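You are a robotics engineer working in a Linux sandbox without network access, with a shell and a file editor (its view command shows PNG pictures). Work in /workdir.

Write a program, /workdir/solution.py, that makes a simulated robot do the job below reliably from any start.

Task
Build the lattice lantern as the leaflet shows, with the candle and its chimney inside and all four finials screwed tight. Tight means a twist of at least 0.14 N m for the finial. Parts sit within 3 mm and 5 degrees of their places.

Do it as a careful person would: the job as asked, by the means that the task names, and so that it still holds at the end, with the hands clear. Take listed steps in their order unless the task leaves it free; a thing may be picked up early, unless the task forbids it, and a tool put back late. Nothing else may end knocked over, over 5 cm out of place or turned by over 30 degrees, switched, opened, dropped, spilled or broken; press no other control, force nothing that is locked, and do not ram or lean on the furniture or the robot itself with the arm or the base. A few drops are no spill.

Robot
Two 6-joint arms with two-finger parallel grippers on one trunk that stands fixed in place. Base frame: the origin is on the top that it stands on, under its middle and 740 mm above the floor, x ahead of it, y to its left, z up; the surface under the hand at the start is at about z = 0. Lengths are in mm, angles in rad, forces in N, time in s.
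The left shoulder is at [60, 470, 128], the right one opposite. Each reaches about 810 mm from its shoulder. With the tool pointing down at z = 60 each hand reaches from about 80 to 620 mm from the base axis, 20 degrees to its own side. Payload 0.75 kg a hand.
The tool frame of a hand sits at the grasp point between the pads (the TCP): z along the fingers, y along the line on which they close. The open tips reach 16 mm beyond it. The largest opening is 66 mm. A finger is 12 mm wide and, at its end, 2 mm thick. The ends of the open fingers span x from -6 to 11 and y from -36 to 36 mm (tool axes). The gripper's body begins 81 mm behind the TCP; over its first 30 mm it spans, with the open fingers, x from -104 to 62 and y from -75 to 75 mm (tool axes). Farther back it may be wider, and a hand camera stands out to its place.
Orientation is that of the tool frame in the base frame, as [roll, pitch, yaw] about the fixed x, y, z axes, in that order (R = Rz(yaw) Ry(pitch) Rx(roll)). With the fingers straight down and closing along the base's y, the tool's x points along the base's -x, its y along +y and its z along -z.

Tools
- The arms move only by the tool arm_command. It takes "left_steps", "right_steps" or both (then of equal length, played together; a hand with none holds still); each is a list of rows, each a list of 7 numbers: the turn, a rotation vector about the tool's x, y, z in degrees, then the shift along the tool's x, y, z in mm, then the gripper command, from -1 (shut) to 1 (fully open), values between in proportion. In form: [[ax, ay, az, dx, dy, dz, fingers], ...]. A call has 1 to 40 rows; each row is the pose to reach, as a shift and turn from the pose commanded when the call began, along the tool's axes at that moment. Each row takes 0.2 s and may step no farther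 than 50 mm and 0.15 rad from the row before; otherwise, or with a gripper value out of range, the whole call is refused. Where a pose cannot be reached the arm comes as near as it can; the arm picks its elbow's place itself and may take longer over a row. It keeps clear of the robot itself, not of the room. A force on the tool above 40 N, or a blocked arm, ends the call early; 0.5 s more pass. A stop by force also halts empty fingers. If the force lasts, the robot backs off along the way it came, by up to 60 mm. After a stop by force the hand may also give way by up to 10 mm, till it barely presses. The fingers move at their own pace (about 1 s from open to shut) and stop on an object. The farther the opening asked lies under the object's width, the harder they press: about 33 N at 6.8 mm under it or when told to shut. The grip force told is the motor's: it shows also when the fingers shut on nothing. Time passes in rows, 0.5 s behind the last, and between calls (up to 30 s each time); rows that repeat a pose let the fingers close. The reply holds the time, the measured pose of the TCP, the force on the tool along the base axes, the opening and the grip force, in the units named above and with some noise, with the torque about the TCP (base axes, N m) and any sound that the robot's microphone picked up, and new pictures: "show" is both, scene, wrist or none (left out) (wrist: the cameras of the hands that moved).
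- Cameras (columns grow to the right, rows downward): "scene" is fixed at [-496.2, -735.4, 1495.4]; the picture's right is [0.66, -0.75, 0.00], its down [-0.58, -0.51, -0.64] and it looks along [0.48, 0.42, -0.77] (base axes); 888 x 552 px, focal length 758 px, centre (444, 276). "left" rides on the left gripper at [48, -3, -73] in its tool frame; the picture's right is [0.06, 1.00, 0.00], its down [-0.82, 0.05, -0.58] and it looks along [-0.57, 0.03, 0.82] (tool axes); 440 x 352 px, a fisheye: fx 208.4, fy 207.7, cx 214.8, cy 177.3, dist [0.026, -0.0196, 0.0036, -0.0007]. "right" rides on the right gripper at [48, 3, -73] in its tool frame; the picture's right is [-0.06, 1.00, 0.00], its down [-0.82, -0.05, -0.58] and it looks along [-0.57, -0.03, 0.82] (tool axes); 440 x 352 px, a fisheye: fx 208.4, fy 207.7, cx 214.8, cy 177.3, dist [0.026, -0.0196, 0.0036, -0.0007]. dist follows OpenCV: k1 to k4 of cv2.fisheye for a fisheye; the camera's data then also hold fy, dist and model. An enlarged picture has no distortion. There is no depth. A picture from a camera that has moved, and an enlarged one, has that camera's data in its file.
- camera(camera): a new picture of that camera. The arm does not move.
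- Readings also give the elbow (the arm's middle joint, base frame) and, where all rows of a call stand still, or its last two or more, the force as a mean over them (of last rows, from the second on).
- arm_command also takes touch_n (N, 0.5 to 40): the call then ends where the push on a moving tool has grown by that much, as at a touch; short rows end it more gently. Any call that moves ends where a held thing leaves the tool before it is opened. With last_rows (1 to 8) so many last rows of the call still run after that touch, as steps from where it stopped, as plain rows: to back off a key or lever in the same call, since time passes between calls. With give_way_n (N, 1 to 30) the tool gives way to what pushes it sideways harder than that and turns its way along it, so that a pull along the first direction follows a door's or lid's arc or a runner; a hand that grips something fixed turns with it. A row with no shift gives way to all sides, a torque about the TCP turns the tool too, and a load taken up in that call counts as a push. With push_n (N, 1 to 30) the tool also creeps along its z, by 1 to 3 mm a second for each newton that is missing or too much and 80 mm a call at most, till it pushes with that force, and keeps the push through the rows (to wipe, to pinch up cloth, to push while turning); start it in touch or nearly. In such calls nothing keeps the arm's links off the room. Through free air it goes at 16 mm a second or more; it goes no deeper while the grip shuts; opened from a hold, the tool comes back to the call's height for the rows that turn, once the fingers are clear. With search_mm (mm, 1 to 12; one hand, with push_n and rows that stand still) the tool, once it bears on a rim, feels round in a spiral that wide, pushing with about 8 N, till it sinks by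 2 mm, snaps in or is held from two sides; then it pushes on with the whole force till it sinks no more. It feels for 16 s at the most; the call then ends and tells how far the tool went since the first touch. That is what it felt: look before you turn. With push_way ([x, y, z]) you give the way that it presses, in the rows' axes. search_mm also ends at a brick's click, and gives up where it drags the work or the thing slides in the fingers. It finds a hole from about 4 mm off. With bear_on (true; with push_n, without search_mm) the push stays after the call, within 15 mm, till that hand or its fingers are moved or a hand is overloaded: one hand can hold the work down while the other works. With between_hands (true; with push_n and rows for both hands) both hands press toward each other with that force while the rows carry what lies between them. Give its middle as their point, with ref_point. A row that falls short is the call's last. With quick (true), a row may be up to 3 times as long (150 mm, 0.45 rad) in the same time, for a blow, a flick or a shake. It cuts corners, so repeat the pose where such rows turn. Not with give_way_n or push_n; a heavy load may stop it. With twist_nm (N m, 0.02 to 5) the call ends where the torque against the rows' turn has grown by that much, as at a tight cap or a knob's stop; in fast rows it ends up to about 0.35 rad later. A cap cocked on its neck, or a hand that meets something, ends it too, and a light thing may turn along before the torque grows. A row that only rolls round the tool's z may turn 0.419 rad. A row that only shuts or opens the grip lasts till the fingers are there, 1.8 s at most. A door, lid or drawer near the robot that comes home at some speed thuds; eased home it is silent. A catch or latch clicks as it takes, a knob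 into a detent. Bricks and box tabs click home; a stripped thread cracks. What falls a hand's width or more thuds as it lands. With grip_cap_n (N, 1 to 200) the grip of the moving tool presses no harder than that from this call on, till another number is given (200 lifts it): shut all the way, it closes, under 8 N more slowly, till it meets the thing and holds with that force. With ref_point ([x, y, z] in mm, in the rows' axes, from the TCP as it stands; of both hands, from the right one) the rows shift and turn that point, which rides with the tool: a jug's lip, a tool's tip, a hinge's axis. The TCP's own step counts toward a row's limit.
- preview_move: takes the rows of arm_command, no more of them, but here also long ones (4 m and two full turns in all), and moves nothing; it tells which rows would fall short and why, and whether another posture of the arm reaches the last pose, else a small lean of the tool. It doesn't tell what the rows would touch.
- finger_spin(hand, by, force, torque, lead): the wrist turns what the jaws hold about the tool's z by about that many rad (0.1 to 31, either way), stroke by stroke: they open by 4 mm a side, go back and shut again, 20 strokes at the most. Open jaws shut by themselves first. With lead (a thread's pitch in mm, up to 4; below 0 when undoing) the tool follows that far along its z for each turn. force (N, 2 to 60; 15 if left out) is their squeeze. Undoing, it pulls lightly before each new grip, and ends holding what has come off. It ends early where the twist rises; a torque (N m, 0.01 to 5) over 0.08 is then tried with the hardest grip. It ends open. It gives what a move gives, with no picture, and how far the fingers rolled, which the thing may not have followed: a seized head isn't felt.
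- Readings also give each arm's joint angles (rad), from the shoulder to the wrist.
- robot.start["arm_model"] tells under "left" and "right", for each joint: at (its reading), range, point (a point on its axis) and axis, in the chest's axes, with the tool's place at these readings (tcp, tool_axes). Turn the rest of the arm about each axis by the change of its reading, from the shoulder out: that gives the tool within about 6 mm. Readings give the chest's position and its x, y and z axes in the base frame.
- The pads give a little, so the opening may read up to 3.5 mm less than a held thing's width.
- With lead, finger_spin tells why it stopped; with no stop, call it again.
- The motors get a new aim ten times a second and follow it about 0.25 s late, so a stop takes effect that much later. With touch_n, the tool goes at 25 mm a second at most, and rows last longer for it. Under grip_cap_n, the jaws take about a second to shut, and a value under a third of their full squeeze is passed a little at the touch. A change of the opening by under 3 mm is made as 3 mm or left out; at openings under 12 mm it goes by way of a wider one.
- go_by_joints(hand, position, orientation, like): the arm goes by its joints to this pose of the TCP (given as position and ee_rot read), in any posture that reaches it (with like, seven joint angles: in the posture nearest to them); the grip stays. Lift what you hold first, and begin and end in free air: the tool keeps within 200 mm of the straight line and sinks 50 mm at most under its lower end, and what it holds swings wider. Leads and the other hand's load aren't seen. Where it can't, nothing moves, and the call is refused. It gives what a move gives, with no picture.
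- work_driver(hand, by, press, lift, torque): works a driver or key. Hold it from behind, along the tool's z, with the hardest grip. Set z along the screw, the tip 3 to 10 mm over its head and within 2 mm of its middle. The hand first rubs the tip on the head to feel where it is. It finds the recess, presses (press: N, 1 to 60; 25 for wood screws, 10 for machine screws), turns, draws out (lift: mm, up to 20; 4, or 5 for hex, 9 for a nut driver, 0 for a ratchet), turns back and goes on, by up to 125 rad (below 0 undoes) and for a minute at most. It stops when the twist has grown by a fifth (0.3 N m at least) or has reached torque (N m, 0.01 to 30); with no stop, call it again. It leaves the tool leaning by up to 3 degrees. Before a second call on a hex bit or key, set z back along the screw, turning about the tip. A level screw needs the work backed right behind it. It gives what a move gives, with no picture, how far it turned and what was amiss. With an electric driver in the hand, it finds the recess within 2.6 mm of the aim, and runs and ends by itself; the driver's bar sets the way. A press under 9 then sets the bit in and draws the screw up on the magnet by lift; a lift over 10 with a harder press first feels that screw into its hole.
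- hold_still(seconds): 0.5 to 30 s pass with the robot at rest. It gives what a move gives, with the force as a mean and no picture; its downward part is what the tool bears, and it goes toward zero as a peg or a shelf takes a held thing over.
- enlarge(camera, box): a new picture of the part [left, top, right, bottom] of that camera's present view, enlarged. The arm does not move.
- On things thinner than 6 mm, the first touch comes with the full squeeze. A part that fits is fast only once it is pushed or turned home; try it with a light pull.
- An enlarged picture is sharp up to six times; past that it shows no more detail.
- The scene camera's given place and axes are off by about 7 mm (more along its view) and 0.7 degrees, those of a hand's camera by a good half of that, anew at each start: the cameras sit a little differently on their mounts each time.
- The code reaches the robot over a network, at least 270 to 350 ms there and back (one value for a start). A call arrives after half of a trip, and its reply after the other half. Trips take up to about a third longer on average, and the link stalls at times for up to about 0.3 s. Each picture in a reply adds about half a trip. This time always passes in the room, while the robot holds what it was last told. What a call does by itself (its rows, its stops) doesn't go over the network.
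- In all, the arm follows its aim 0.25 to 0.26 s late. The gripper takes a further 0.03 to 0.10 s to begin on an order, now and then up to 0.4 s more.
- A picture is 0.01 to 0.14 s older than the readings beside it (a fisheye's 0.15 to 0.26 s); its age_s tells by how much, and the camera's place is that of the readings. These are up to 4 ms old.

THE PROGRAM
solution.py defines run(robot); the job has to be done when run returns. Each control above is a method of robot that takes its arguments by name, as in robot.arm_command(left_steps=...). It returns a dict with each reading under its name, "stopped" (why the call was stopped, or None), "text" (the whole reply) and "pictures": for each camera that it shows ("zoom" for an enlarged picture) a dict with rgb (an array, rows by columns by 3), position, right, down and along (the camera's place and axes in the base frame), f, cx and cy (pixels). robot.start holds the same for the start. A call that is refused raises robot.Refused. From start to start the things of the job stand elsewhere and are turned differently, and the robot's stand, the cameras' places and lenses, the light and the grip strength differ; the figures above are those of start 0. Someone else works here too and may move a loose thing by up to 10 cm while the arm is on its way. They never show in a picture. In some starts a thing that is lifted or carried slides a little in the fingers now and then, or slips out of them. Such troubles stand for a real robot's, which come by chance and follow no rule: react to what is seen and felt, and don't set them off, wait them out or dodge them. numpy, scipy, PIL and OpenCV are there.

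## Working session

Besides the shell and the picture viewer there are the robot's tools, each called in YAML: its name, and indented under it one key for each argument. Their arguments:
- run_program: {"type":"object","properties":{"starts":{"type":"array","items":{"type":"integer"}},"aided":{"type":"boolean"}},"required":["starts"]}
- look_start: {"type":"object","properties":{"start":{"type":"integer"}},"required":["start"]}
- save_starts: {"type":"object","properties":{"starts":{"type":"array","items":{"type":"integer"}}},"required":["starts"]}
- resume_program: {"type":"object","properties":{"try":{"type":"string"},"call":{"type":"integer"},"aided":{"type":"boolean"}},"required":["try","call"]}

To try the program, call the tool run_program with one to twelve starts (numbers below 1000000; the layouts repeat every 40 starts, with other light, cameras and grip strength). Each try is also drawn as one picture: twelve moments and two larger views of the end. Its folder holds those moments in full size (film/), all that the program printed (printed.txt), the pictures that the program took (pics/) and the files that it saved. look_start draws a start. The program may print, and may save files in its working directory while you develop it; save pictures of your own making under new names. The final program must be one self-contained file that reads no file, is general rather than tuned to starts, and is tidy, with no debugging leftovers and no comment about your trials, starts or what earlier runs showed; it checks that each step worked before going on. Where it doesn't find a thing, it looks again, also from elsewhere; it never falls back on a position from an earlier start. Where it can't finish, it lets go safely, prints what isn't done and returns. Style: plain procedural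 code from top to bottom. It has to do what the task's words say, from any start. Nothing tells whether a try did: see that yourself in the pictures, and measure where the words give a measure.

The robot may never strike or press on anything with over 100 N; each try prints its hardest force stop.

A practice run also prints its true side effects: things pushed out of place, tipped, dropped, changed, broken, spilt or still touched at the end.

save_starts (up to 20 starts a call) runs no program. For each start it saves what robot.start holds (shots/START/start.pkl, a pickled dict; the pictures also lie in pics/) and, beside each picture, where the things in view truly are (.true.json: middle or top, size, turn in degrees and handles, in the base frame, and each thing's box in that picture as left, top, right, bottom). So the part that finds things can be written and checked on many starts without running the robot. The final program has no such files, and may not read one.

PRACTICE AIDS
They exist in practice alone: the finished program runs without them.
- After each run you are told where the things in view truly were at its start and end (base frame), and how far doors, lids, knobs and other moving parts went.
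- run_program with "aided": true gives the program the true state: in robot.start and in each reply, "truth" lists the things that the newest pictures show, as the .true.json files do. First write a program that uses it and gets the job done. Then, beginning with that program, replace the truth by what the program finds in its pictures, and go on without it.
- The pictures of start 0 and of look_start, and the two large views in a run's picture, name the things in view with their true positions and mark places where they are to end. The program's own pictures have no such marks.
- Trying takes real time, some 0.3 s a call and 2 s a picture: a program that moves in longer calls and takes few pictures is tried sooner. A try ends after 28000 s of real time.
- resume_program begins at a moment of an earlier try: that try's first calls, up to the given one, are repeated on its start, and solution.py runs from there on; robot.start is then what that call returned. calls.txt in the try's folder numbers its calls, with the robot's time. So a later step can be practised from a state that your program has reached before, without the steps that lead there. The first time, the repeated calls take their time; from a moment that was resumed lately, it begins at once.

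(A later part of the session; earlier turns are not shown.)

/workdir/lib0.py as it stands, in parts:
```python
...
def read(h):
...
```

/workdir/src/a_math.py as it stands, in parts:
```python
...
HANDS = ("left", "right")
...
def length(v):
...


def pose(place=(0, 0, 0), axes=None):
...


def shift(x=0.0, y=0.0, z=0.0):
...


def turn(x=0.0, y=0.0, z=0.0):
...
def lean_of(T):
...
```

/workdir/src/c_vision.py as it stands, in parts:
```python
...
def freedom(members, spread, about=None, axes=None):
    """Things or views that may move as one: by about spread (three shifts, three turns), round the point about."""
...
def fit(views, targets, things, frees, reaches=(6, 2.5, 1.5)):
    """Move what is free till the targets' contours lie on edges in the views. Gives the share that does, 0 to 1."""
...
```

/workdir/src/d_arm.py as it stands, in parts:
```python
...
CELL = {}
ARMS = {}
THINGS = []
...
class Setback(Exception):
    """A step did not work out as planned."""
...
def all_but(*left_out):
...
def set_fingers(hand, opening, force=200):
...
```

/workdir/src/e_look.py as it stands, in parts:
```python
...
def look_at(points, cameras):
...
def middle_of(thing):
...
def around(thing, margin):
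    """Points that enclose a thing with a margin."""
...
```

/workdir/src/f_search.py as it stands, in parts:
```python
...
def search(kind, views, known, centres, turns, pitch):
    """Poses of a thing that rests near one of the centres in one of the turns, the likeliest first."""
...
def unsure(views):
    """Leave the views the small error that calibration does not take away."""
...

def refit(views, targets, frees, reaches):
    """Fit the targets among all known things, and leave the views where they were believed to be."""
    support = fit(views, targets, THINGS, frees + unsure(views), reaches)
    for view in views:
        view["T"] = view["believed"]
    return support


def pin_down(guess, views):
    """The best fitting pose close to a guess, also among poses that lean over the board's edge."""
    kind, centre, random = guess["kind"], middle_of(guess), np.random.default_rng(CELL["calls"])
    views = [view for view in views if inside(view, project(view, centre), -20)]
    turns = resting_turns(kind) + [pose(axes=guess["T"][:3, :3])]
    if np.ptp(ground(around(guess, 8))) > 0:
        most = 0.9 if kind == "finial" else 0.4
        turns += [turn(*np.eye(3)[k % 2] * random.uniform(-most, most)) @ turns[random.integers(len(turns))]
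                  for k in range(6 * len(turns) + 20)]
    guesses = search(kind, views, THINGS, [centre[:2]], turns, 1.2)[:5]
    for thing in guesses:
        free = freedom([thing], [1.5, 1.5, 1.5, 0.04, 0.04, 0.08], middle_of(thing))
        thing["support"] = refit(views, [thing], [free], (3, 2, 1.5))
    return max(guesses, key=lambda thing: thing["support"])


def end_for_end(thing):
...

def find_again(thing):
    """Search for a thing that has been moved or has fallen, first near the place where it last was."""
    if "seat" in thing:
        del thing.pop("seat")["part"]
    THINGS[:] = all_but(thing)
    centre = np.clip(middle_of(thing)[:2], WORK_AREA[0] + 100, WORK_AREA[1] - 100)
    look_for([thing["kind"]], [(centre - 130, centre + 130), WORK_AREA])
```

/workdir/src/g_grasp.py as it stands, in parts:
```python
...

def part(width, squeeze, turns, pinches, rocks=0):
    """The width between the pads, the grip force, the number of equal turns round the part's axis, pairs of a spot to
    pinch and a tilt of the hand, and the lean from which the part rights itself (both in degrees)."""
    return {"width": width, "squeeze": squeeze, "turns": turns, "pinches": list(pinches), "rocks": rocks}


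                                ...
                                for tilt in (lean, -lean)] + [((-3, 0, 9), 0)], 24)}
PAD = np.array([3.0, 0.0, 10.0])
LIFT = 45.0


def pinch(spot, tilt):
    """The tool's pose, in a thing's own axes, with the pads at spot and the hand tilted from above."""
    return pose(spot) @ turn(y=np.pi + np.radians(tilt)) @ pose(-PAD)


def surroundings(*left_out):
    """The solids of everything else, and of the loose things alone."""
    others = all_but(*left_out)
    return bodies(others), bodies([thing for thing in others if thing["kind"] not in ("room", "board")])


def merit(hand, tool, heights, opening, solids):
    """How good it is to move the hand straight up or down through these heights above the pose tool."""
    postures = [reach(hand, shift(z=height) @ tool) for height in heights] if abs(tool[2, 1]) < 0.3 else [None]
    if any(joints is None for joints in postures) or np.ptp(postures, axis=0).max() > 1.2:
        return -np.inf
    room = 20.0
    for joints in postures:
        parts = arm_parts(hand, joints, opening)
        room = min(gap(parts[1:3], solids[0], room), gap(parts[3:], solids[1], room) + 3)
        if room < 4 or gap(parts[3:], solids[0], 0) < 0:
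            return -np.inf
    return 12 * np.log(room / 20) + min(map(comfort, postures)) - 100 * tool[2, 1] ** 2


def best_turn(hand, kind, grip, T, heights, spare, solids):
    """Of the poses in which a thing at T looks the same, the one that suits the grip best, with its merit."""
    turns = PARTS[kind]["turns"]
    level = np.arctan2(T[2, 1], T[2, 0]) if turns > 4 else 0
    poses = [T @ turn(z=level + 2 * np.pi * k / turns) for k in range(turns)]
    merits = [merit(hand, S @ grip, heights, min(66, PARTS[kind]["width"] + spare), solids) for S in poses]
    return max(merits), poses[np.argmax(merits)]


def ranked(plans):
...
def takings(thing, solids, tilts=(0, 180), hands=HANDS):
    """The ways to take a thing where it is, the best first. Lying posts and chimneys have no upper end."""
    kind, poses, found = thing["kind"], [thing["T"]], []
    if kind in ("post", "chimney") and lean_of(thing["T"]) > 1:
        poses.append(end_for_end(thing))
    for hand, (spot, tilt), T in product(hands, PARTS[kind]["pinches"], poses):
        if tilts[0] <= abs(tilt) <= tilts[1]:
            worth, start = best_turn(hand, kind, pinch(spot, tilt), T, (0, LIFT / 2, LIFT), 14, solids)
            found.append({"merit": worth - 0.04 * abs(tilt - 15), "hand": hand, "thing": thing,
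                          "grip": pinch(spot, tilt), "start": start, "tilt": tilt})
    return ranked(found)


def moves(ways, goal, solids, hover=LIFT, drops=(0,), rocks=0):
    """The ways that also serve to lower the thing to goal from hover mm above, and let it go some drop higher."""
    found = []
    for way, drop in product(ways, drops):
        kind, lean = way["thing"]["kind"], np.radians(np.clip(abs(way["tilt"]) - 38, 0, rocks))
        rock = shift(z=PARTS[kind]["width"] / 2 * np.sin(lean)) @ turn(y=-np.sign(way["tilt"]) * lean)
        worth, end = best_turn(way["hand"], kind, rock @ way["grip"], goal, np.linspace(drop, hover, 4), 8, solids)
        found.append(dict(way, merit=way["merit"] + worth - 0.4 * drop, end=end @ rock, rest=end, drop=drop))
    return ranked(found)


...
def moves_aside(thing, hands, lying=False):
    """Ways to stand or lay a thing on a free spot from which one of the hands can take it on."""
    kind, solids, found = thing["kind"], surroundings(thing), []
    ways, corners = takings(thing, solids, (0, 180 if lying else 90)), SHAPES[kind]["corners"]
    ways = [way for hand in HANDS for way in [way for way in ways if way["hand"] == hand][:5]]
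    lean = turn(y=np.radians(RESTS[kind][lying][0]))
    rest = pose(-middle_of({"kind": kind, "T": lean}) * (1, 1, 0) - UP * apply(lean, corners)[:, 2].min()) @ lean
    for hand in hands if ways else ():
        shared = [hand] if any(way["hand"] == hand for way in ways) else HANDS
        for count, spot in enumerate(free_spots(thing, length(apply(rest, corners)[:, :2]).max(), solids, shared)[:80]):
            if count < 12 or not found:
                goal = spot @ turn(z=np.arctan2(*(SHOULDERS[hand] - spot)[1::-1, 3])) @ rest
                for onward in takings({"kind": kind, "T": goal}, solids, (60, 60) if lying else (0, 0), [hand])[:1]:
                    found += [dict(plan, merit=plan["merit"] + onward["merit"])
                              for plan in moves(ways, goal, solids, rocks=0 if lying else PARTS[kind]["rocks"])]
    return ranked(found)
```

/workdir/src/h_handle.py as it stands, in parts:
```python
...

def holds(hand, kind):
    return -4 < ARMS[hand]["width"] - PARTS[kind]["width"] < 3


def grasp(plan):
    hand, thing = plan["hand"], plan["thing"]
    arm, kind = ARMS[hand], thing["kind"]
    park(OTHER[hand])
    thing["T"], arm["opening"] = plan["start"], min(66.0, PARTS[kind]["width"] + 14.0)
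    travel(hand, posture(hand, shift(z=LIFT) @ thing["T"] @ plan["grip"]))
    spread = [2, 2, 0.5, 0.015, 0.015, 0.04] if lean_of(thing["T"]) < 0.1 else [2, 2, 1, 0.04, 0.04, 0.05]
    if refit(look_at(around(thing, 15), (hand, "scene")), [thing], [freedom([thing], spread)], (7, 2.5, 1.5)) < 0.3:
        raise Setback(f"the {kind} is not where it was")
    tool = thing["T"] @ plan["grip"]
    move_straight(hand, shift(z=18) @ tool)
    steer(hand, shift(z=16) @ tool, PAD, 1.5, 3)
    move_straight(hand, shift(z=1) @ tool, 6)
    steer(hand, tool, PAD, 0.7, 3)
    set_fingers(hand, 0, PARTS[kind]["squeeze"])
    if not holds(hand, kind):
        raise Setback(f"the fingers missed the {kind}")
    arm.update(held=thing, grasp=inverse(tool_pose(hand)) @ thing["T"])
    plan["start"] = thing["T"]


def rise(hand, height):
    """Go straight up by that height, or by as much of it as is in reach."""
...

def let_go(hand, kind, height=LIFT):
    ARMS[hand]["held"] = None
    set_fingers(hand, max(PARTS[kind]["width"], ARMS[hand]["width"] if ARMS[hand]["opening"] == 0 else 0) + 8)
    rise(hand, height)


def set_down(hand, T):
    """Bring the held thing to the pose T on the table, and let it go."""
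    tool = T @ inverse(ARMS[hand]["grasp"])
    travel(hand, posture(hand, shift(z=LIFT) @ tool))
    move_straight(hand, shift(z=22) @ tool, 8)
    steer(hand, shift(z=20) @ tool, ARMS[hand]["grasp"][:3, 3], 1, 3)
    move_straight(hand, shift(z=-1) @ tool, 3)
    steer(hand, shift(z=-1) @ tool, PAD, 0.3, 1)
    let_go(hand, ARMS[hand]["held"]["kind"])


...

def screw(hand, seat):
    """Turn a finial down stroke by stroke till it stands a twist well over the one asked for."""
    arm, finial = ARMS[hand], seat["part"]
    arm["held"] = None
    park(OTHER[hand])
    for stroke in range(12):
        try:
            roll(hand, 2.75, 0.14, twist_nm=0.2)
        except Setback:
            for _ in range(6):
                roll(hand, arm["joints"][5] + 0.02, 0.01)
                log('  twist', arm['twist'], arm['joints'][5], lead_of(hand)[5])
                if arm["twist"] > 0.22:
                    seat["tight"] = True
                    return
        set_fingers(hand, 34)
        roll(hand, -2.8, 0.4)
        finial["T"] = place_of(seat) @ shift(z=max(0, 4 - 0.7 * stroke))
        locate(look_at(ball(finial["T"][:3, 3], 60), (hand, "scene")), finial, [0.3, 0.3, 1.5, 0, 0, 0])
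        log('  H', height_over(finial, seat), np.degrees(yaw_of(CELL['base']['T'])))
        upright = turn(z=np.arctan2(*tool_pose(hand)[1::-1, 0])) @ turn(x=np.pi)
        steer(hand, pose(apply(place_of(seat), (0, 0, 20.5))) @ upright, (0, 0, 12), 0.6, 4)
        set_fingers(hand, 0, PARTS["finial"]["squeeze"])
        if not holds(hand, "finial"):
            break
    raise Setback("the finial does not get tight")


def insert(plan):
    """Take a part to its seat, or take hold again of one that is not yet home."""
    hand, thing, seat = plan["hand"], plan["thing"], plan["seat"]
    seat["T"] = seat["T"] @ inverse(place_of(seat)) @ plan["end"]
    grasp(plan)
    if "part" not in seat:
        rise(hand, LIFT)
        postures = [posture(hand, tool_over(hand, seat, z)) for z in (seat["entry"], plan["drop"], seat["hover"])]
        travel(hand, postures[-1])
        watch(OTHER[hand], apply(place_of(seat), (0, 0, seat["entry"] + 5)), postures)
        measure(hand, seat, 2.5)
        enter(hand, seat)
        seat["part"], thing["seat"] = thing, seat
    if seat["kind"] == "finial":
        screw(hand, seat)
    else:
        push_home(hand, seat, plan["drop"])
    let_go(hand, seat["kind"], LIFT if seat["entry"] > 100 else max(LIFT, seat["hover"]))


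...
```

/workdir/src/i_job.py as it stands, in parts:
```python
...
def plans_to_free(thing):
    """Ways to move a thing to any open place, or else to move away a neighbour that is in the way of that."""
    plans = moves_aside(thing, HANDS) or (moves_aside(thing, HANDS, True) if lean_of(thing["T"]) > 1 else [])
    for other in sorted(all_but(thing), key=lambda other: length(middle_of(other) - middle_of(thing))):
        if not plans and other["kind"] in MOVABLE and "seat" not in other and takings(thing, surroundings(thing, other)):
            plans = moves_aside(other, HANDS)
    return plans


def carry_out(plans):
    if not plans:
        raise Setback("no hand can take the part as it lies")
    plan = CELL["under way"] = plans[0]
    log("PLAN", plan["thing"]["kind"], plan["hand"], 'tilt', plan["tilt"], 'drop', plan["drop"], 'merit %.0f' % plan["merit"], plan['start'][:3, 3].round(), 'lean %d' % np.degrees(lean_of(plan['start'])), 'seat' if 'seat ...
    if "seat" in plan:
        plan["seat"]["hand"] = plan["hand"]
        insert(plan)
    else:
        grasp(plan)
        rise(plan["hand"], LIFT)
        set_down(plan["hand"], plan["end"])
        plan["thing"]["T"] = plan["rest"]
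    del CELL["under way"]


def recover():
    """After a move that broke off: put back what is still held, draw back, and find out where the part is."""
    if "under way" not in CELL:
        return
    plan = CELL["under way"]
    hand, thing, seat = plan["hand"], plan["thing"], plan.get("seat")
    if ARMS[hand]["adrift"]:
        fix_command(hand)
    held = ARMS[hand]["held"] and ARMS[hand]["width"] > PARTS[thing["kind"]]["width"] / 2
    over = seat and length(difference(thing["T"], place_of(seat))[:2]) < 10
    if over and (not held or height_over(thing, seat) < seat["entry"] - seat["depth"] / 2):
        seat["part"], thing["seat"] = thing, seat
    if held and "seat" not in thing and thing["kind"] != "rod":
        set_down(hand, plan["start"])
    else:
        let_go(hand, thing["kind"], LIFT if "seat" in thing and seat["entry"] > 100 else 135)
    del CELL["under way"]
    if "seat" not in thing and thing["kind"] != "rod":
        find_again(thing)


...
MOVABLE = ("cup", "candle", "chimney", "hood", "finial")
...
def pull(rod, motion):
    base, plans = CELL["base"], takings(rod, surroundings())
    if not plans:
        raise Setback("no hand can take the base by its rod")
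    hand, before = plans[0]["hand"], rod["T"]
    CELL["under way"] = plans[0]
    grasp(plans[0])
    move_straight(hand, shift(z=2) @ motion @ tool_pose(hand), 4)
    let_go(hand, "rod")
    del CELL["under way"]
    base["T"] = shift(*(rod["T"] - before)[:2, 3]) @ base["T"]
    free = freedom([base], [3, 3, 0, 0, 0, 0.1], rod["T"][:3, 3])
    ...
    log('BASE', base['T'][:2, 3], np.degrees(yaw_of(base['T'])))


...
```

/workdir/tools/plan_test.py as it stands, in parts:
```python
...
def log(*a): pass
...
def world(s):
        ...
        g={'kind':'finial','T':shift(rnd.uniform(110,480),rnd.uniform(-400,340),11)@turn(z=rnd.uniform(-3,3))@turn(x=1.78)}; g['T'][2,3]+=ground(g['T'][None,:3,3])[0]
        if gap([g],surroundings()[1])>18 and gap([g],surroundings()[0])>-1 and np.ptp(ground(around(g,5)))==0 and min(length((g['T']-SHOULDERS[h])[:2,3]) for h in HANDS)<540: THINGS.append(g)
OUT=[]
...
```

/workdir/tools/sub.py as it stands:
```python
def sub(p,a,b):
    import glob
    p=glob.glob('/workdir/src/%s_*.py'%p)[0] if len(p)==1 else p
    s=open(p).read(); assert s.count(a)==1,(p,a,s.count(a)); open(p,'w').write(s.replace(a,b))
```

```bash
cd /workdir && timeout -s INT 40 python3 tools/plan_test.py "[3]" 2>&1 | grep -v "^    " | tail -12
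```

```text
Traceback (most recent call last):
  File "/workdir/tools/plan_test.py", line 34, in <module>
  File "/workdir/tools/plan_test.py", line 20, in world
  File "/workdir/solution.py", line 1048, in surroundings
  File "/workdir/solution.py", line 433, in bodies
  File "/workdir/solution.py", line 44, in inverse
  File "/workdir/solution.py", line 27, in pose
KeyboardInterrupt
```

```bash
cd /workdir && sed -i 's/surroundings()\[0\])>-1 /surroundings()[0])>-2 /' tools/plan_test.py; timeout 300 python3 tools/plan_test.py "range(0,40,2)" > /tmp/a.txt 2>&1 & timeout 300 python3 tools/plan_test.py "range(1,40,2)"; wait; cat /tmp/a.txt
```

```text
1 19s P P P [293   6] can(-17,70,0) chi(-21,30,0) >l70 >l-60 >r60 hoo>r10 _r130 >r-70
3 13s P P [293   6] >r-60 >r60 >r60 FAIL finial none
5 22s can>r10 _l-100 P P P [294   6] >l60 >l60 _r100 >r-70 >r60
7 14s P P [293   6] >l-70 >l70 >r60 _l100 >r70
9 14s P P [293   6] >l70 _l100 >l-70 >r60 _r100 >r-70
11 6s P [311 -26] FAIL panel none
13 17s P P P [293   6] can(-18,70,0) >l60 >r60 _l100 >l-70 >r60
15 13s P P [293   6] can(-18,70,0) _l100 >l-70 >l70 >r60 >l-70
17 16s P P [293   6] >l60 _l-100 >l70 >l60 >r70
19 18s can>l10 >l60 P P [293   6] >l60 >l60
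21 12s P P [293   6] can(-19,-70,0) >l70 _l100 >l-70 >r70 FAIL finial none
23 16s >r70 P P [293   6] _r100 _r100 >r-70 >l70 >r-70
25 26s >r-60 P P [293   6] can_l90 can(-18,70,0) chi(-22,30,0) >l60 _r100 >l70 >r60
27 15s P P P [294   6] _r100 >l70 >r-70 >r60 FAIL finial none
29 14s _r-100 P P P [294   6] chi(-13,30,0) >l70 >r60 >r-70 >r60
31 19s [375 -40] pos>l15 pan(-42,-70,20) >l0 >l30 >l30 >l30 >l0 >l0 FAIL finial loop
33 16s >l60 P P [293   6] hoo>r20 _l100 >l-70 _r-130 >r-70 FAIL finial none
35 18s >r0 P P P [294   6] can(-38,70,0) _l100 >l-70 >l30 >r60 >r-70
0 15s P P P [294   6] can(-18,70,0) _l100 >l60 _l-100 >l70 >r60 >l60
2 13s _r100 >l70 P P [293   6] can(-20,70,0) _l100 >l-70 >r-70 _r100 >r-70
4 21s >l-70 P [343  -8] can(-18,-70,0) >l-70 >l60 >l30 >l0 >l0 >l30 FAIL finial loop
6 13s >r60 P P [293   6] _r130 >r-60 >r70
8 21s _r-100 P P P [294   6] >l60 _l100 >l-70 >r-70 hoo>r20 hoo>r10 hoo>r10 hoo>r10 hoo>r10 hoo>r10 FAIL finial loop
10 15s >r60 P P P [294   6] can(-20,-70,0) >l70 >l70 >l60
12 19s cup>r10 P P [293   6] can(-26,70,0) >r60 _l100 >l-70 _r-100 >r-70
14 17s >r60 _r100 P P P [294   6] >l-30 >l70 >r60 >r-70
16 15s P P [293   6] _r-130 >l70 >l70 >r70 >r60
18 12s P P [294   6] >l-70 >r-60 _l100 >r70
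20 20s can>r20 >l60 P P [293   6] >l70 >r70 _r130 >r-70
22 21s chi>l10 P P [293   6] can(-17,70,0) >l60 hoo>r10 _l130 >l-70 >r60 _r100 >r-70
24 20s can>r20 >l-70 P P [293   6] >l70 _r-130 >r-70 >r70
26 14s _l100 P P P [293   6] >l-70 >l70 >r60 _r-100 >r-70
28 14s P P [293   6] can(-28,70,0) >l60 >l70 _r100 >r70 _r100 >r-70
30 13s P P [293   6] >l70 _l100 >l-70 _r100 >r-70 _l100 >r70
32 19s [325  10] >l70 >l70 >r60 >l-70 >r0 >r30 >r30 >r0 >r0 FAIL finial loop
```

```bash
cd /workdir && python3 - <<'E'
exec(open('tools/sub.py').read())
sub('g','''    kind, poses, found = thing["kind"], [thing["T"]], []
    if kind in ("post", "chimney") and lean_of(thing["T"]) > 1:
        poses.append(end_for_end(thing))
    for hand, (spot, tilt), T in product(hands, PARTS[kind]["pinches"], poses):
        if tilts[0] <= abs(tilt) <= tilts[1]:
            worth, start = best_turn(hand, kind, pinch(spot, tilt), T, (0, LIFT / 2, LIFT), 14, solids)
            found.append({"merit": worth - 0.04 * abs(tilt - 15), "hand": hand, "thing": thing,
                          "grip": pinch(spot, tilt), "start": start, "tilt": tilt})
    return ranked(found)''','''    kind, poses, found = thing["kind"], [thing["T"]], []
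    if kind in ("post", "chimney") and lean_of(thing["T"]) > 1:
        poses.append(end_for_end(thing))
    for hand, pinch, T in product(hands, PARTS[kind]["pinches"], poses):
        if tilts[0] <= abs(pinch["tilt"]) <= tilts[1]:
            way = dict(pinch, hand=hand, thing=thing)
            worth, start = best_turn(way, pinch["grip"], T, (0, LIFT / 2, LIFT), 14, solids)
            found.append(dict(way, merit=pinch["merit"] + worth, start=start))
    return ranked(found)''')
sub('g','''def best_turn(hand, kind, grip, T, heights, spare, solids):''','''def best_turn(way, grip, T, heights, spare, solids):''')
sub('g','''    turns = PARTS[kind]["turns"]''','''    turns = PARTS[way["thing"]["kind"]]["turns"]''')
sub('g','''merit(hand, S @ grip, heights, min(66, PARTS[kind]["width"] + spare), solids)''','''merit(way["hand"], S @ grip, heights, min(66, way["width"] + spare), solids)''')
sub('g','''        kind, lean = way["thing"]["kind"], np.radians(np.clip(abs(way["tilt"]) - 38, 0, rocks))
        rock = shift(z=PARTS[kind]["width"] / 2 * np.sin(lean)) @ turn(y=-np.sign(way["tilt"]) * lean)
        worth, end = best_turn(way["hand"], kind, rock @ way["grip"], goal, np.linspace(drop, hover, 4), 8, solids)
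        found.append(dict(way, merit=way["merit"] + worth - 0.4 * drop, end=end @ rock, rest=end, drop=drop))''','''        lean = np.clip(np.radians(abs(way["tilt"]) - 38) - lean_of(goal), 0, np.radians(rocks))
        rock, raised = turn(y=-np.sign(way["tilt"]) * lean), shift(z=way["width"] / 2 * np.sin(lean) * (1 + lean_of(goal)))
        worth, end = best_turn(way, rock @ way["grip"], raised @ goal, np.linspace(drop, hover, 4), 8, solids)
        found.append(dict(way, merit=way["merit"] + worth - 0.4 * drop, end=end @ rock, drop=drop))''')
s=open('src/g_grasp.py').read(); a=s.index('def part('); b=s.index('def surroundings')
s=s[:a]+'''PAD = np.array([3.0, 0.0, 10.0])
LIFT = 45.0


def pinches(width, spots, tilts, twist=0):
    """Poses of the tool in a part's own axes: the pads at a spot, the hand tilted from the part's top by so many degrees."""
    return [{"width": width, "tilt": tilt, "merit": -0.04 * abs(tilt - 15) - 0.1 * abs(twist),
             "grip": pose(spot) @ turn(y=np.pi + np.radians(tilt)) @ turn(z=np.radians(twist)) @ pose(-PAD)}
            for spot in spots for tilt in tilts]


PARTS = {  # the grip force, the equal turns round the part's axis, the lean in degrees from which it rights itself
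    kind: {"squeeze": squeeze, "turns": turns, "rocks": rocks, "pinches": ways} for kind, squeeze, turns, rocks, ways in (
        ("rod", 33, 24, 0, pinches(5, [(0, 0, 142)], range(-20, 31, 10))),
        ("cup", 20, 24, 0, pinches(60, [(0, 0, 12)], range(-30, 41, 10))),
        ("candle", 15, 24, 8, pinches(32, [(0, 0, 49)], range(-110, 111, 10))),
        ("chimney", 15, 24, 0, pinches(52, [(0, 0, 92)], range(-110, 111, 10))),
        ("post", 33, 4, 0, pinches(22, [(0, 0, 115)], [-90, *range(-65, 66, 5), 90])),
        ("panel", 33, 2, 0, pinches(5, [(x, 0, 112) for x in (0, -25, 25)], range(-70, 71, 10))),
        ("frame", 33, 4, 0, pinches(30, [(0, 52, 7.5), (0, -52, 7.5)], range(-30, 31, 10))),
        ("hood", 25, 4, 0, pinches(23, [(0, 0, 42)], range(-30, 41, 10))),
        ("finial", 25, 24, 24, pinches(21, [(-3, 0, 9)], [0]) + pinches(21, [(1, 0, 9)], [30, 60, 70])
         + pinches(21, [(-1, 0, 9)], [-30, -60, -70]) + pinches(21, [(0, 0, 6)], [100, 130, 160, -100, -130, -160])
         + pinches(30, [(0, 0, 15)], [95, -95], 90) + pinches(30, [(0, 0, 15)], [95, -95], -90)))}


'''+s[b:]
open('src/g_grasp.py','w').write(s)
sub('g',', [95, -95], 90) + pinches(30, [(0, 0, 15)], [95, -95], -90)',', [95, -95], 90)')
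sub('h','''def holds(hand, kind):
    return -4 < ARMS[hand]["width"] - PARTS[kind]["width"] < 3
''','''def squeeze(plan):
    set_fingers(plan["hand"], 0, PARTS[plan["thing"]["kind"]]["squeeze"])
    if not -4.5 < ARMS[plan["hand"]]["width"] - plan["width"] < 3:
        raise Setback(f"the fingers missed the {plan['thing']['kind']}")
''')
sub('h','''PARTS[kind]["width"] + 14.0''','''plan["width"] + 14.0''')
sub('h','''    set_fingers(hand, 0, PARTS[kind]["squeeze"])
    if not holds(hand, kind):
        raise Setback(f"the fingers missed the {kind}")
''','''    squeeze(plan)
''')
sub('h','''def let_go(hand, kind, height=LIFT):
    ARMS[hand]["held"] = None
    set_fingers(hand, max(PARTS[kind]["width"], ARMS[hand]["width"] if ARMS[hand]["opening"] == 0 else 0) + 8)
    rise(hand, height)


def set_down(hand, T):
    """Bring the held thing to the pose T on the table, and let it go."""
''','''def let_go(plan, height=LIFT):
    arm = ARMS[plan["hand"]]
    arm["held"] = None
    set_fingers(plan["hand"], arm["opening"] or max(plan["width"], arm["width"]) + 8)
    rise(plan["hand"], height)


def set_down(plan, T):
    """Bring the held thing to the pose T on the table, and let it go."""
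    hand = plan["hand"]
''')
sub('h','''let_go(hand, ARMS[hand]["held"]["kind"])''','''let_go(plan)


def check_place(hand, thing):
    """Look how a thing has come to rest under the hand, and search for it where it is not there."""
    found = pin_down(thing, look_at(around(thing, 35), (hand, "scene")))
    log('PLACE', thing['kind'], middle_of(found) - middle_of(thing), np.degrees(lean_of(found['T'])), found['support'])
    thing["T"] = found["T"]
    if found["support"] < 0.45 or (thing["kind"] == "candle" and lean_of(thing["T"]) > 1):
        rise(hand, 100)
        find_again(thing)''')
sub('f','''search(kind, views, THINGS, [centre[:2]], turns, 1.2)[:5]
    for thing in guesses:
        free = freedom([thing], [1.5, 1.5, 1.5, 0.04, 0.04, 0.08], middle_of(thing))
        thing["support"] = refit(views, [thing], [free], (3, 2, 1.5))''','''search(kind, views, all_but(guess), [centre[:2]], turns, 1.2)[:5]
    for thing in guesses:
        free = freedom([thing], [1.5, 1.5, 1.5, 0.04, 0.04, 0.08], middle_of(thing))
        thing["support"] = refit(views, [thing], [free], (3, 2, 1.5), guess)''')
sub('f','''def refit(views, targets, frees, reaches):''','''def refit(views, targets, frees, reaches, left_out=None):''')
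sub('f','''fit(views, targets, THINGS, frees + unsure(views), reaches)''','''fit(views, targets, all_but(left_out), frees + unsure(views), reaches)''')
sub('h','''def screw(hand, seat):''','''def screw(plan):''')
sub('h','''    arm, finial = ARMS[hand], seat["part"]
''','''    hand, seat, finial = plan["hand"], plan["seat"], plan["thing"]
    arm = ARMS[hand]
''')
sub('h','''        set_fingers(hand, 0, PARTS["finial"]["squeeze"])
        if not holds(hand, "finial"):
            break
''','''        squeeze(plan)
''')
sub('h','screw(hand, seat)','screw(plan)'); sub('h','let_go(hand, seat["kind"], LIFT','let_go(plan, LIFT')
sub('i','''        set_down(plan["hand"], plan["end"])
        plan["thing"]["T"] = plan["rest"]
    del CELL["under way"]
''','''        set_down(plan, plan["end"])
    del CELL["under way"]
    if "seat" not in plan:
        check_place(plan["hand"], plan["thing"])
''')
sub('i','''PARTS[thing["kind"]]["width"] / 2''','''plan["width"] / 2''')
sub('i','set_down(hand, plan["start"])','set_down(plan, plan["start"])')
sub('i','''let_go(hand, thing["kind"], LIFT if "seat" in thing and seat["entry"] > 100 else 135)''','''let_go(plan, 130 if over and seat["entry"] < 100 else LIFT)''')
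sub('i','''        find_again(thing)''','''        check_place(hand, thing)''')
sub('i','let_go(hand, "rod")','let_go(plans[0])')
sub('i','''    for other in sorted(all_but(thing), key=lambda other: length(middle_of(other) - middle_of(thing))):
        if not plans and other["kind"] in MOVABLE and "seat" not in other and takings(thing, surroundings(thing, other)):
            plans = moves_aside(other, HANDS)''','''    for other in all_but(thing) if not plans and not takings(thing, surroundings(thing)) else ():
        if other["kind"] in MOVABLE and "seat" not in other and takings(thing, surroundings(thing, other)):
            plans = plans or moves_aside(other, HANDS, lean_of(other["T"]) > 1)''')
sub('g','RESTS[kind][lying]','RESTS[kind][int(lying)]')
E
timeout 300 python3 tools/plan_test.py "[4,8,32,33,43,44,51]" > /tmp/a.txt 2>&1 & timeout 300 python3 tools/plan_test.py "[3,11,21,27,31,61,67,71]"; wait; cat /tmp/a.txt
```

```text
Traceback (most recent call last):
  File "/workdir/tools/plan_test.py", line 38, in <module>
    if draw_near(): break
       ~~~~~~~~~^^
  File "/workdir/solution.py", line 1481, in draw_near
    let_go(hand, "rod")
        ~~^^^^^^^^^^^^^
  File "/workdir/tools/plan_test.py", line 28, in carry_out
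    else: t['T']=p['rest']; OUT.append('%s%s%s%d'%(t['kind'][:3] if t['kind']!='finial' else '','_' if lean_of(t['T'])>1 else '>',p['hand'][0],p['tilt']))
                 ~^^^^^^^^
KeyError: 'rest'Traceback (most recent call last):
  File "/workdir/tools/plan_test.py", line 43, in <module>
    if 'part' not in seat: carry_out(plans_for(seat))
                           ~~~~~~~~~^^^^^^^^^^^^^^^^^
  File "/workdir/tools/plan_test.py", line 28, in carry_out
    else: t['T']=p['rest']; OUT.append('%s%s%s%d'%(t['kind'][:3] if t['kind']!='finial' else '','_' if lean_of(t['T'])>1 else '>',p['hand'][0],p['tilt']))
                 ~^^^^^^^^
KeyError: 'rest'
```

```bash
cd /workdir && ls && wc -l src/*.py tools/*
```

```text
__pycache__
lib0.py
pics
runs
shots
solution.py
src
start0
tools
    66 src/a_math.py
   118 src/b_shapes.py
   176 src/c_vision.py
   254 src/d_arm.py
   165 src/e_look.py
   237 src/f_search.py
   115 src/g_grasp.py
   240 src/h_handle.py
   160 src/i_job.py
     3 tools/build.sh
    15 tools/cam.py
    22 tools/det_test.py
    22 tools/dev.py
     2 tools/dv.sh
    40 tools/env.py
    24 tools/fing1.py
    12 tools/fing2.py
    19 tools/geo_base.py
    69 tools/geo_parts.py
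    73 tools/hooks.py
    22 tools/kin1.py
    33 tools/kin2.py
    19 tools/kin3.py
    25 tools/kin4.py
    10 tools/mkstate.py
    12 tools/mont.py
    46 tools/plan_test.py
     7 tools/resume.py
     9 tools/show.py
     4 tools/sub.py
    14 tools/sysid.py
    16 tools/sysid2.py
    16 tools/sysid3.py
    17 tools/truths.py
  2082 total
```

```bash
cd /workdir && cat src/a_math.py src/b_shapes.py
```

```text
from itertools import product

import cv2
import numpy as np
from scipy.optimize import least_squares
from scipy.spatial import ConvexHull
from scipy.spatial.transform import Rotation

UP = np.array([0.0, 0.0, 1.0])
HANDS = ("left", "right")
SIDE = {"left": 1, "right": -1}
OTHER = {"left": "right", "right": "left"}
CORNERS = ((1, 1), (-1, 1), (-1, -1), (1, -1))


# ---------------------------------------------------------------- poses (4 x 4 matrices, mm and rad)

def unit(v):
    v = np.asarray(v, float)
    return v / (np.linalg.norm(v, axis=-1, keepdims=True) + 1e-12)


def length(v):
    return np.linalg.norm(v, axis=-1)


def pose(place=(0, 0, 0), axes=None):
    T = np.eye(4)
    T[:3, 3] = place
    if axes is not None:
        T[:3, :3] = axes
    return T


def shift(x=0.0, y=0.0, z=0.0):
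    return pose((x, y, z))


def turn(x=0.0, y=0.0, z=0.0):
    return pose(axes=cv2.Rodrigues(np.array([x, y, z], float))[0])


def inverse(T):
    return pose(-T[:3, 3] @ T[:3, :3], T[:3, :3].T)


def apply(T, points):
    return np.asarray(points, float) @ T[:3, :3].T + T[:3, 3]


def nudged(T, step):
    """T shifted by step[:3] and turned about its own origin by step[3:], both along the base axes."""
    return pose(T[:3, 3] + step[:3], turn(*step[3:])[:3, :3] @ T[:3, :3])


def difference(A, B):
    """The step that nudges B to A."""
    return np.r_[A[:3, 3] - B[:3, 3], Rotation.from_matrix(A[:3, :3] @ B[:3, :3].T).as_rotvec()]


def yaw_of(T):
    return np.arctan2(T[1, 0] - T[0, 1], T[0, 0] + T[1, 1])


def lean_of(T):
    return np.arccos(np.clip(T[2, 2], -1, 1))


# ---------------------------------------------------------------- shapes of the parts and of the robot

def block(x0, x1, y0, y1, z0, z1):
    return [(x, y, z) for x in (x0, x1) for y in (y0, y1) for z in (z0, z1)]


def drum(radius, z0, z1, x=0.0, y=0.0, sides=12):
    angles = np.arange(sides) * 2 * np.pi / sides
    return [(x + radius * np.cos(a), y + radius * np.sin(a), z) for a in angles for z in (z0, z1)]


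def square(half, z, x=0.0, y=0.0):
    return [(x + a * half, y + b * half, z) for a, b in CORNERS]


def outline(points):
    return list(zip(points, points[1:] + points[:1]))


def lathe(profile, x=0.0, y=0.0):
    """The cones of a turned shape, from its (radius, height) pairs."""
    return [(x, y, *a, *b) for a, b in zip(profile, profile[1:])]


def along(a, b, spacing):
    count = max(1, round(length(np.subtract(b, a)) / spacing))
    return np.asarray(a) + np.outer((np.arange(count) + 0.5) / count, np.subtract(b, a))


def solid(corners):
    """A convex solid: its planes, points along its edges and a sphere round it."""
    corners = np.array(corners, float)
    hull = ConvexHull(corners)
    points = [corners]
    for face, triangle in enumerate(hull.simplices):
        for k, neighbour in enumerate(hull.neighbors[face]):
            if face < neighbour and hull.equations[face, :3] @ hull.equations[neighbour, :3] < 0.999:
                a, b = corners[np.delete(triangle, k)]
                points.append(along(a, b, max(6, length(b - a) / 25)))
    middle = (corners.min(0) + corners.max(0)) / 2
    return {"planes": np.unique(hull.equations.round(5), axis=0), "points": np.insert(np.vstack(points), 3, 1, 1),
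            "middle": np.r_[middle, 1], "radius": length(corners - middle).max(), "corners": corners}


def shape(solids, lines=(), rings=(), cones=(), spacing=3.0):
    """Solids for hiding and clearance; straight edges, circles (x, y, z, radius) and cones to look for."""
    points, ways = [np.zeros((0, 3))], [np.zeros((0, 3))]
    for a, b in lines:
        points.append(along(a, b, spacing))
        ways.append(np.tile(unit(np.subtract(b, a)), (len(points[-1]), 1)))
    for x, y, z, radius in rings:
        angles = np.linspace(0, 2 * np.pi, max(12, round(2 * np.pi * radius / spacing)), endpoint=False)
        points.append(np.c_[x + radius * np.cos(angles), y + radius * np.sin(angles), z + 0 * angles])
        ways.append(np.c_[-np.sin(angles), np.cos(angles), 0 * angles])
    return {"solids": [solid(s) for s in solids], "corners": np.vstack(solids), "points": np.vstack(points),
            "ways": np.vstack(ways), "cones": cones, "spacing": spacing}


RODS = [(52.0 * a, 52.0 * b) for a, b in CORNERS]
ROD_TIP = 162.0
FINGER = [(-3.5, 8.5, 0, 1.5, 16), (-8.3, 12, 0.7, 8, 0), (-19, 20, 4.5, 22, -30), (-30, 30, 7, 26, -55),
          (-21, 21, 7, 26, -68)]
FINIAL_TOP = [(4.5, 12.5), (8.5, 19), (5.8, 26), (0.5, 30)]
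LEAFLET = [(x + 0.57 * z, y, z) for x, y in ((490, -345), (510, 120), (620, 170), (700, -345)) for z in (0, 260)]
SHAPES = {
    "base": shape([block(-75, 75, -75, 75, 0, 22)] + [drum(2.6, 18, ROD_TIP, x, y, 6) for x, y in RODS],
                  outline(square(74.7, 22)) + [e for x, y in RODS for e in outline(square(11.4, 22, x, y))],
                  [(0, 0, 26, 30.35), (0, 0, 26, 34.7)] + [(x, y, ROD_TIP, 1.6) for x, y in RODS],
                  [c for x, y in RODS for c in lathe([(2.35, 24), (2.35, ROD_TIP - 2)], x, y)]),
    "rod": shape([drum(2.6, 110, ROD_TIP, sides=6)], [], [(0, 0, ROD_TIP, 1.6)], lathe([(2.35, 24), (2.35, ROD_TIP - 2)])),
    "cup": shape([drum(30, 0, 10, sides=16), drum(1, 10, 18, sides=4)], [],
                 [(0, 0, 18, 29.5), (0, 0, 18, 26.75), (0, 0, 12, 19), (0, 0, 12, 16.5), (0, 0, 0, 29.7)],
                 lathe([(29.7, 0), (29.7, 18)]), 2),
    "candle": shape([drum(16, 0, 60)], [], [(0, 0, 0, 15.8), (0, 0, 60, 15.8)], lathe([(15.9, 0), (15.9, 60)]), 2),
    "wick": shape([drum(0.5, 60, 68, sides=4)], cones=lathe([(0.8, 61), (0.8, 67.5)]), spacing=0.5),
    "chimney": shape([drum(26, 0, 105, sides=16)], [], [(0, 0, 105, 26), (0, 0, 105, 24), (0, 0, 0, 26)],
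                     lathe([(26, 0), (26, 105)]), 2),
    "post": shape([block(a * 3.4, a * 11, b * 3.4, b * 11, 0, 125) for a, b in CORNERS] + [block(-6, 6, -6, 6, 0, 125)],
                  [e for a, b in CORNERS for z in (0, 125) for e in outline(square(3.65, z, a * 7.1, b * 7.1))]
                  + outline(square(2.95, 125))
                  + [((a * x, b * y, 0), (a * x, b * y, 125)) for a, b in CORNERS
                     for x, y in ((10.75, 10.75), (10.75, 3.45), (3.45, 10.75))], spacing=2.5),
    "panel": shape([block(-45.3, 45.3, -2.5, 2.5, 0, 118)],
                   [e for y in (-2.5, 2.5) for w, z in ((45, 0), (37, 8))
                    for e in outline([(-w, y, z), (w, y, z), (w, y, 118 - z), (-w, y, 118 - z)])]),
    "holder": shape([block(-35, 35, a * 3.3, a * 11.3, 0, 16) for a in (-1, 1)]),
    "frame": shape([block(-67, 67, a * 37, a * 67, 0, 12) for a in (-1, 1)]
                   + [block(a * 37, a * 67, -67, 67, 0, 12) for a in (-1, 1)],
                   [e for half in (66.6, 37) for z in (0, 12) for e in outline(square(half, z))],
                   [(x, y, 12, 3.45) for x, y in RODS]),
    "hood": shape([square(40, 6) + square(40, 8) + square(13, 29), drum(11, 29, 48), drum(12.5, 48, 51),
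                   block(-35.5, 35.5, -35.5, 35.5, 0, 6)],
                  [e for half, z in ((40, 7.8), (35.3, 0), (13, 28.8)) for e in outline(square(half, z))]
                  + list(zip(square(40, 7.8), square(13, 28.8))),
                  [(0, 0, 50.5, 12.5), (0, 0, 48, 12.5), (0, 0, 29, 11)], lathe([(11, 29), (11, 48)]), 2),
    "finial": shape([drum(11, 0, 10), [p for r, z in FINIAL_TOP for p in drum(r, z, z, sides=8)]], [],
                    [(0, 0, 0, 10.8), (0, 0, 9.8, 10.8), (0, 0, 0, 2.5)],
                    lathe([(10.8, 0), (10.8, 9.8)]) + lathe(FINIAL_TOP), 1),
    "board": shape([block(-148, 148, -375, 375, 0, 12)], outline([(147 * a, 374 * b, 12) for a, b in CORNERS]), spacing=8),
    "room": shape([block(-200, 900, -900, 900, -30, 0), drum(54, 0, 50), drum(24, 50, 700),
                   LEAFLET] + [drum(104, 0, 22, 60, y, 8) for y in (-470, 470)]
                  + [drum(62, 22, 82, 60, y, 8) for y in (-470, 470)] + [drum(45, 82, 160, 60, y, 8) for y in (-470, 470)]),
    "unknown": shape([block(100, 570, -550, 420, 0, 185)]),
    "upper arm": shape([block(-25, 25, -45, 45, 60, 250), block(-25, 85, -45, 45, 250, 325)]),
    "forearm": shape([block(0, 200, -40, 40, -40, 40), block(200, 320, -35, 35, -25, 25)]),
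    "hand": shape([block(-20, 20, -75, 75, -96, -68), block(-36, 36, -22, 22, -130, -80), block(36, 62, -12, 12, -90, -69),
                   block(-22, 22, -28, 28, -215, -130), block(-106, -36, -22, 22, -135, -95)]),
    "finger+": shape([[p for x0, x1, y0, y1, z in FINGER for p in block(x0, x1, y0, y1, z, z)]]),
    "finger-": shape([[p for x0, x1, y0, y1, z in FINGER for p in block(x0, x1, -y0, -y1, z, z)]]),
    "finger tips": shape([drum(1, -100, -99)],
                         [((x0, a * y0, z0), (x1, a * y1, z1)) for a in (-1, 1) for x0, y0, z0, x1, y1, z1 in
                          ((-1, 32.9, 16, 7.5, 32.9, 16), (-1.4, 33, 15, -5.5, 33.7, 0), (8.5, 35.9, 15, 12, 41, 0))],
                         spacing=1),
}
```

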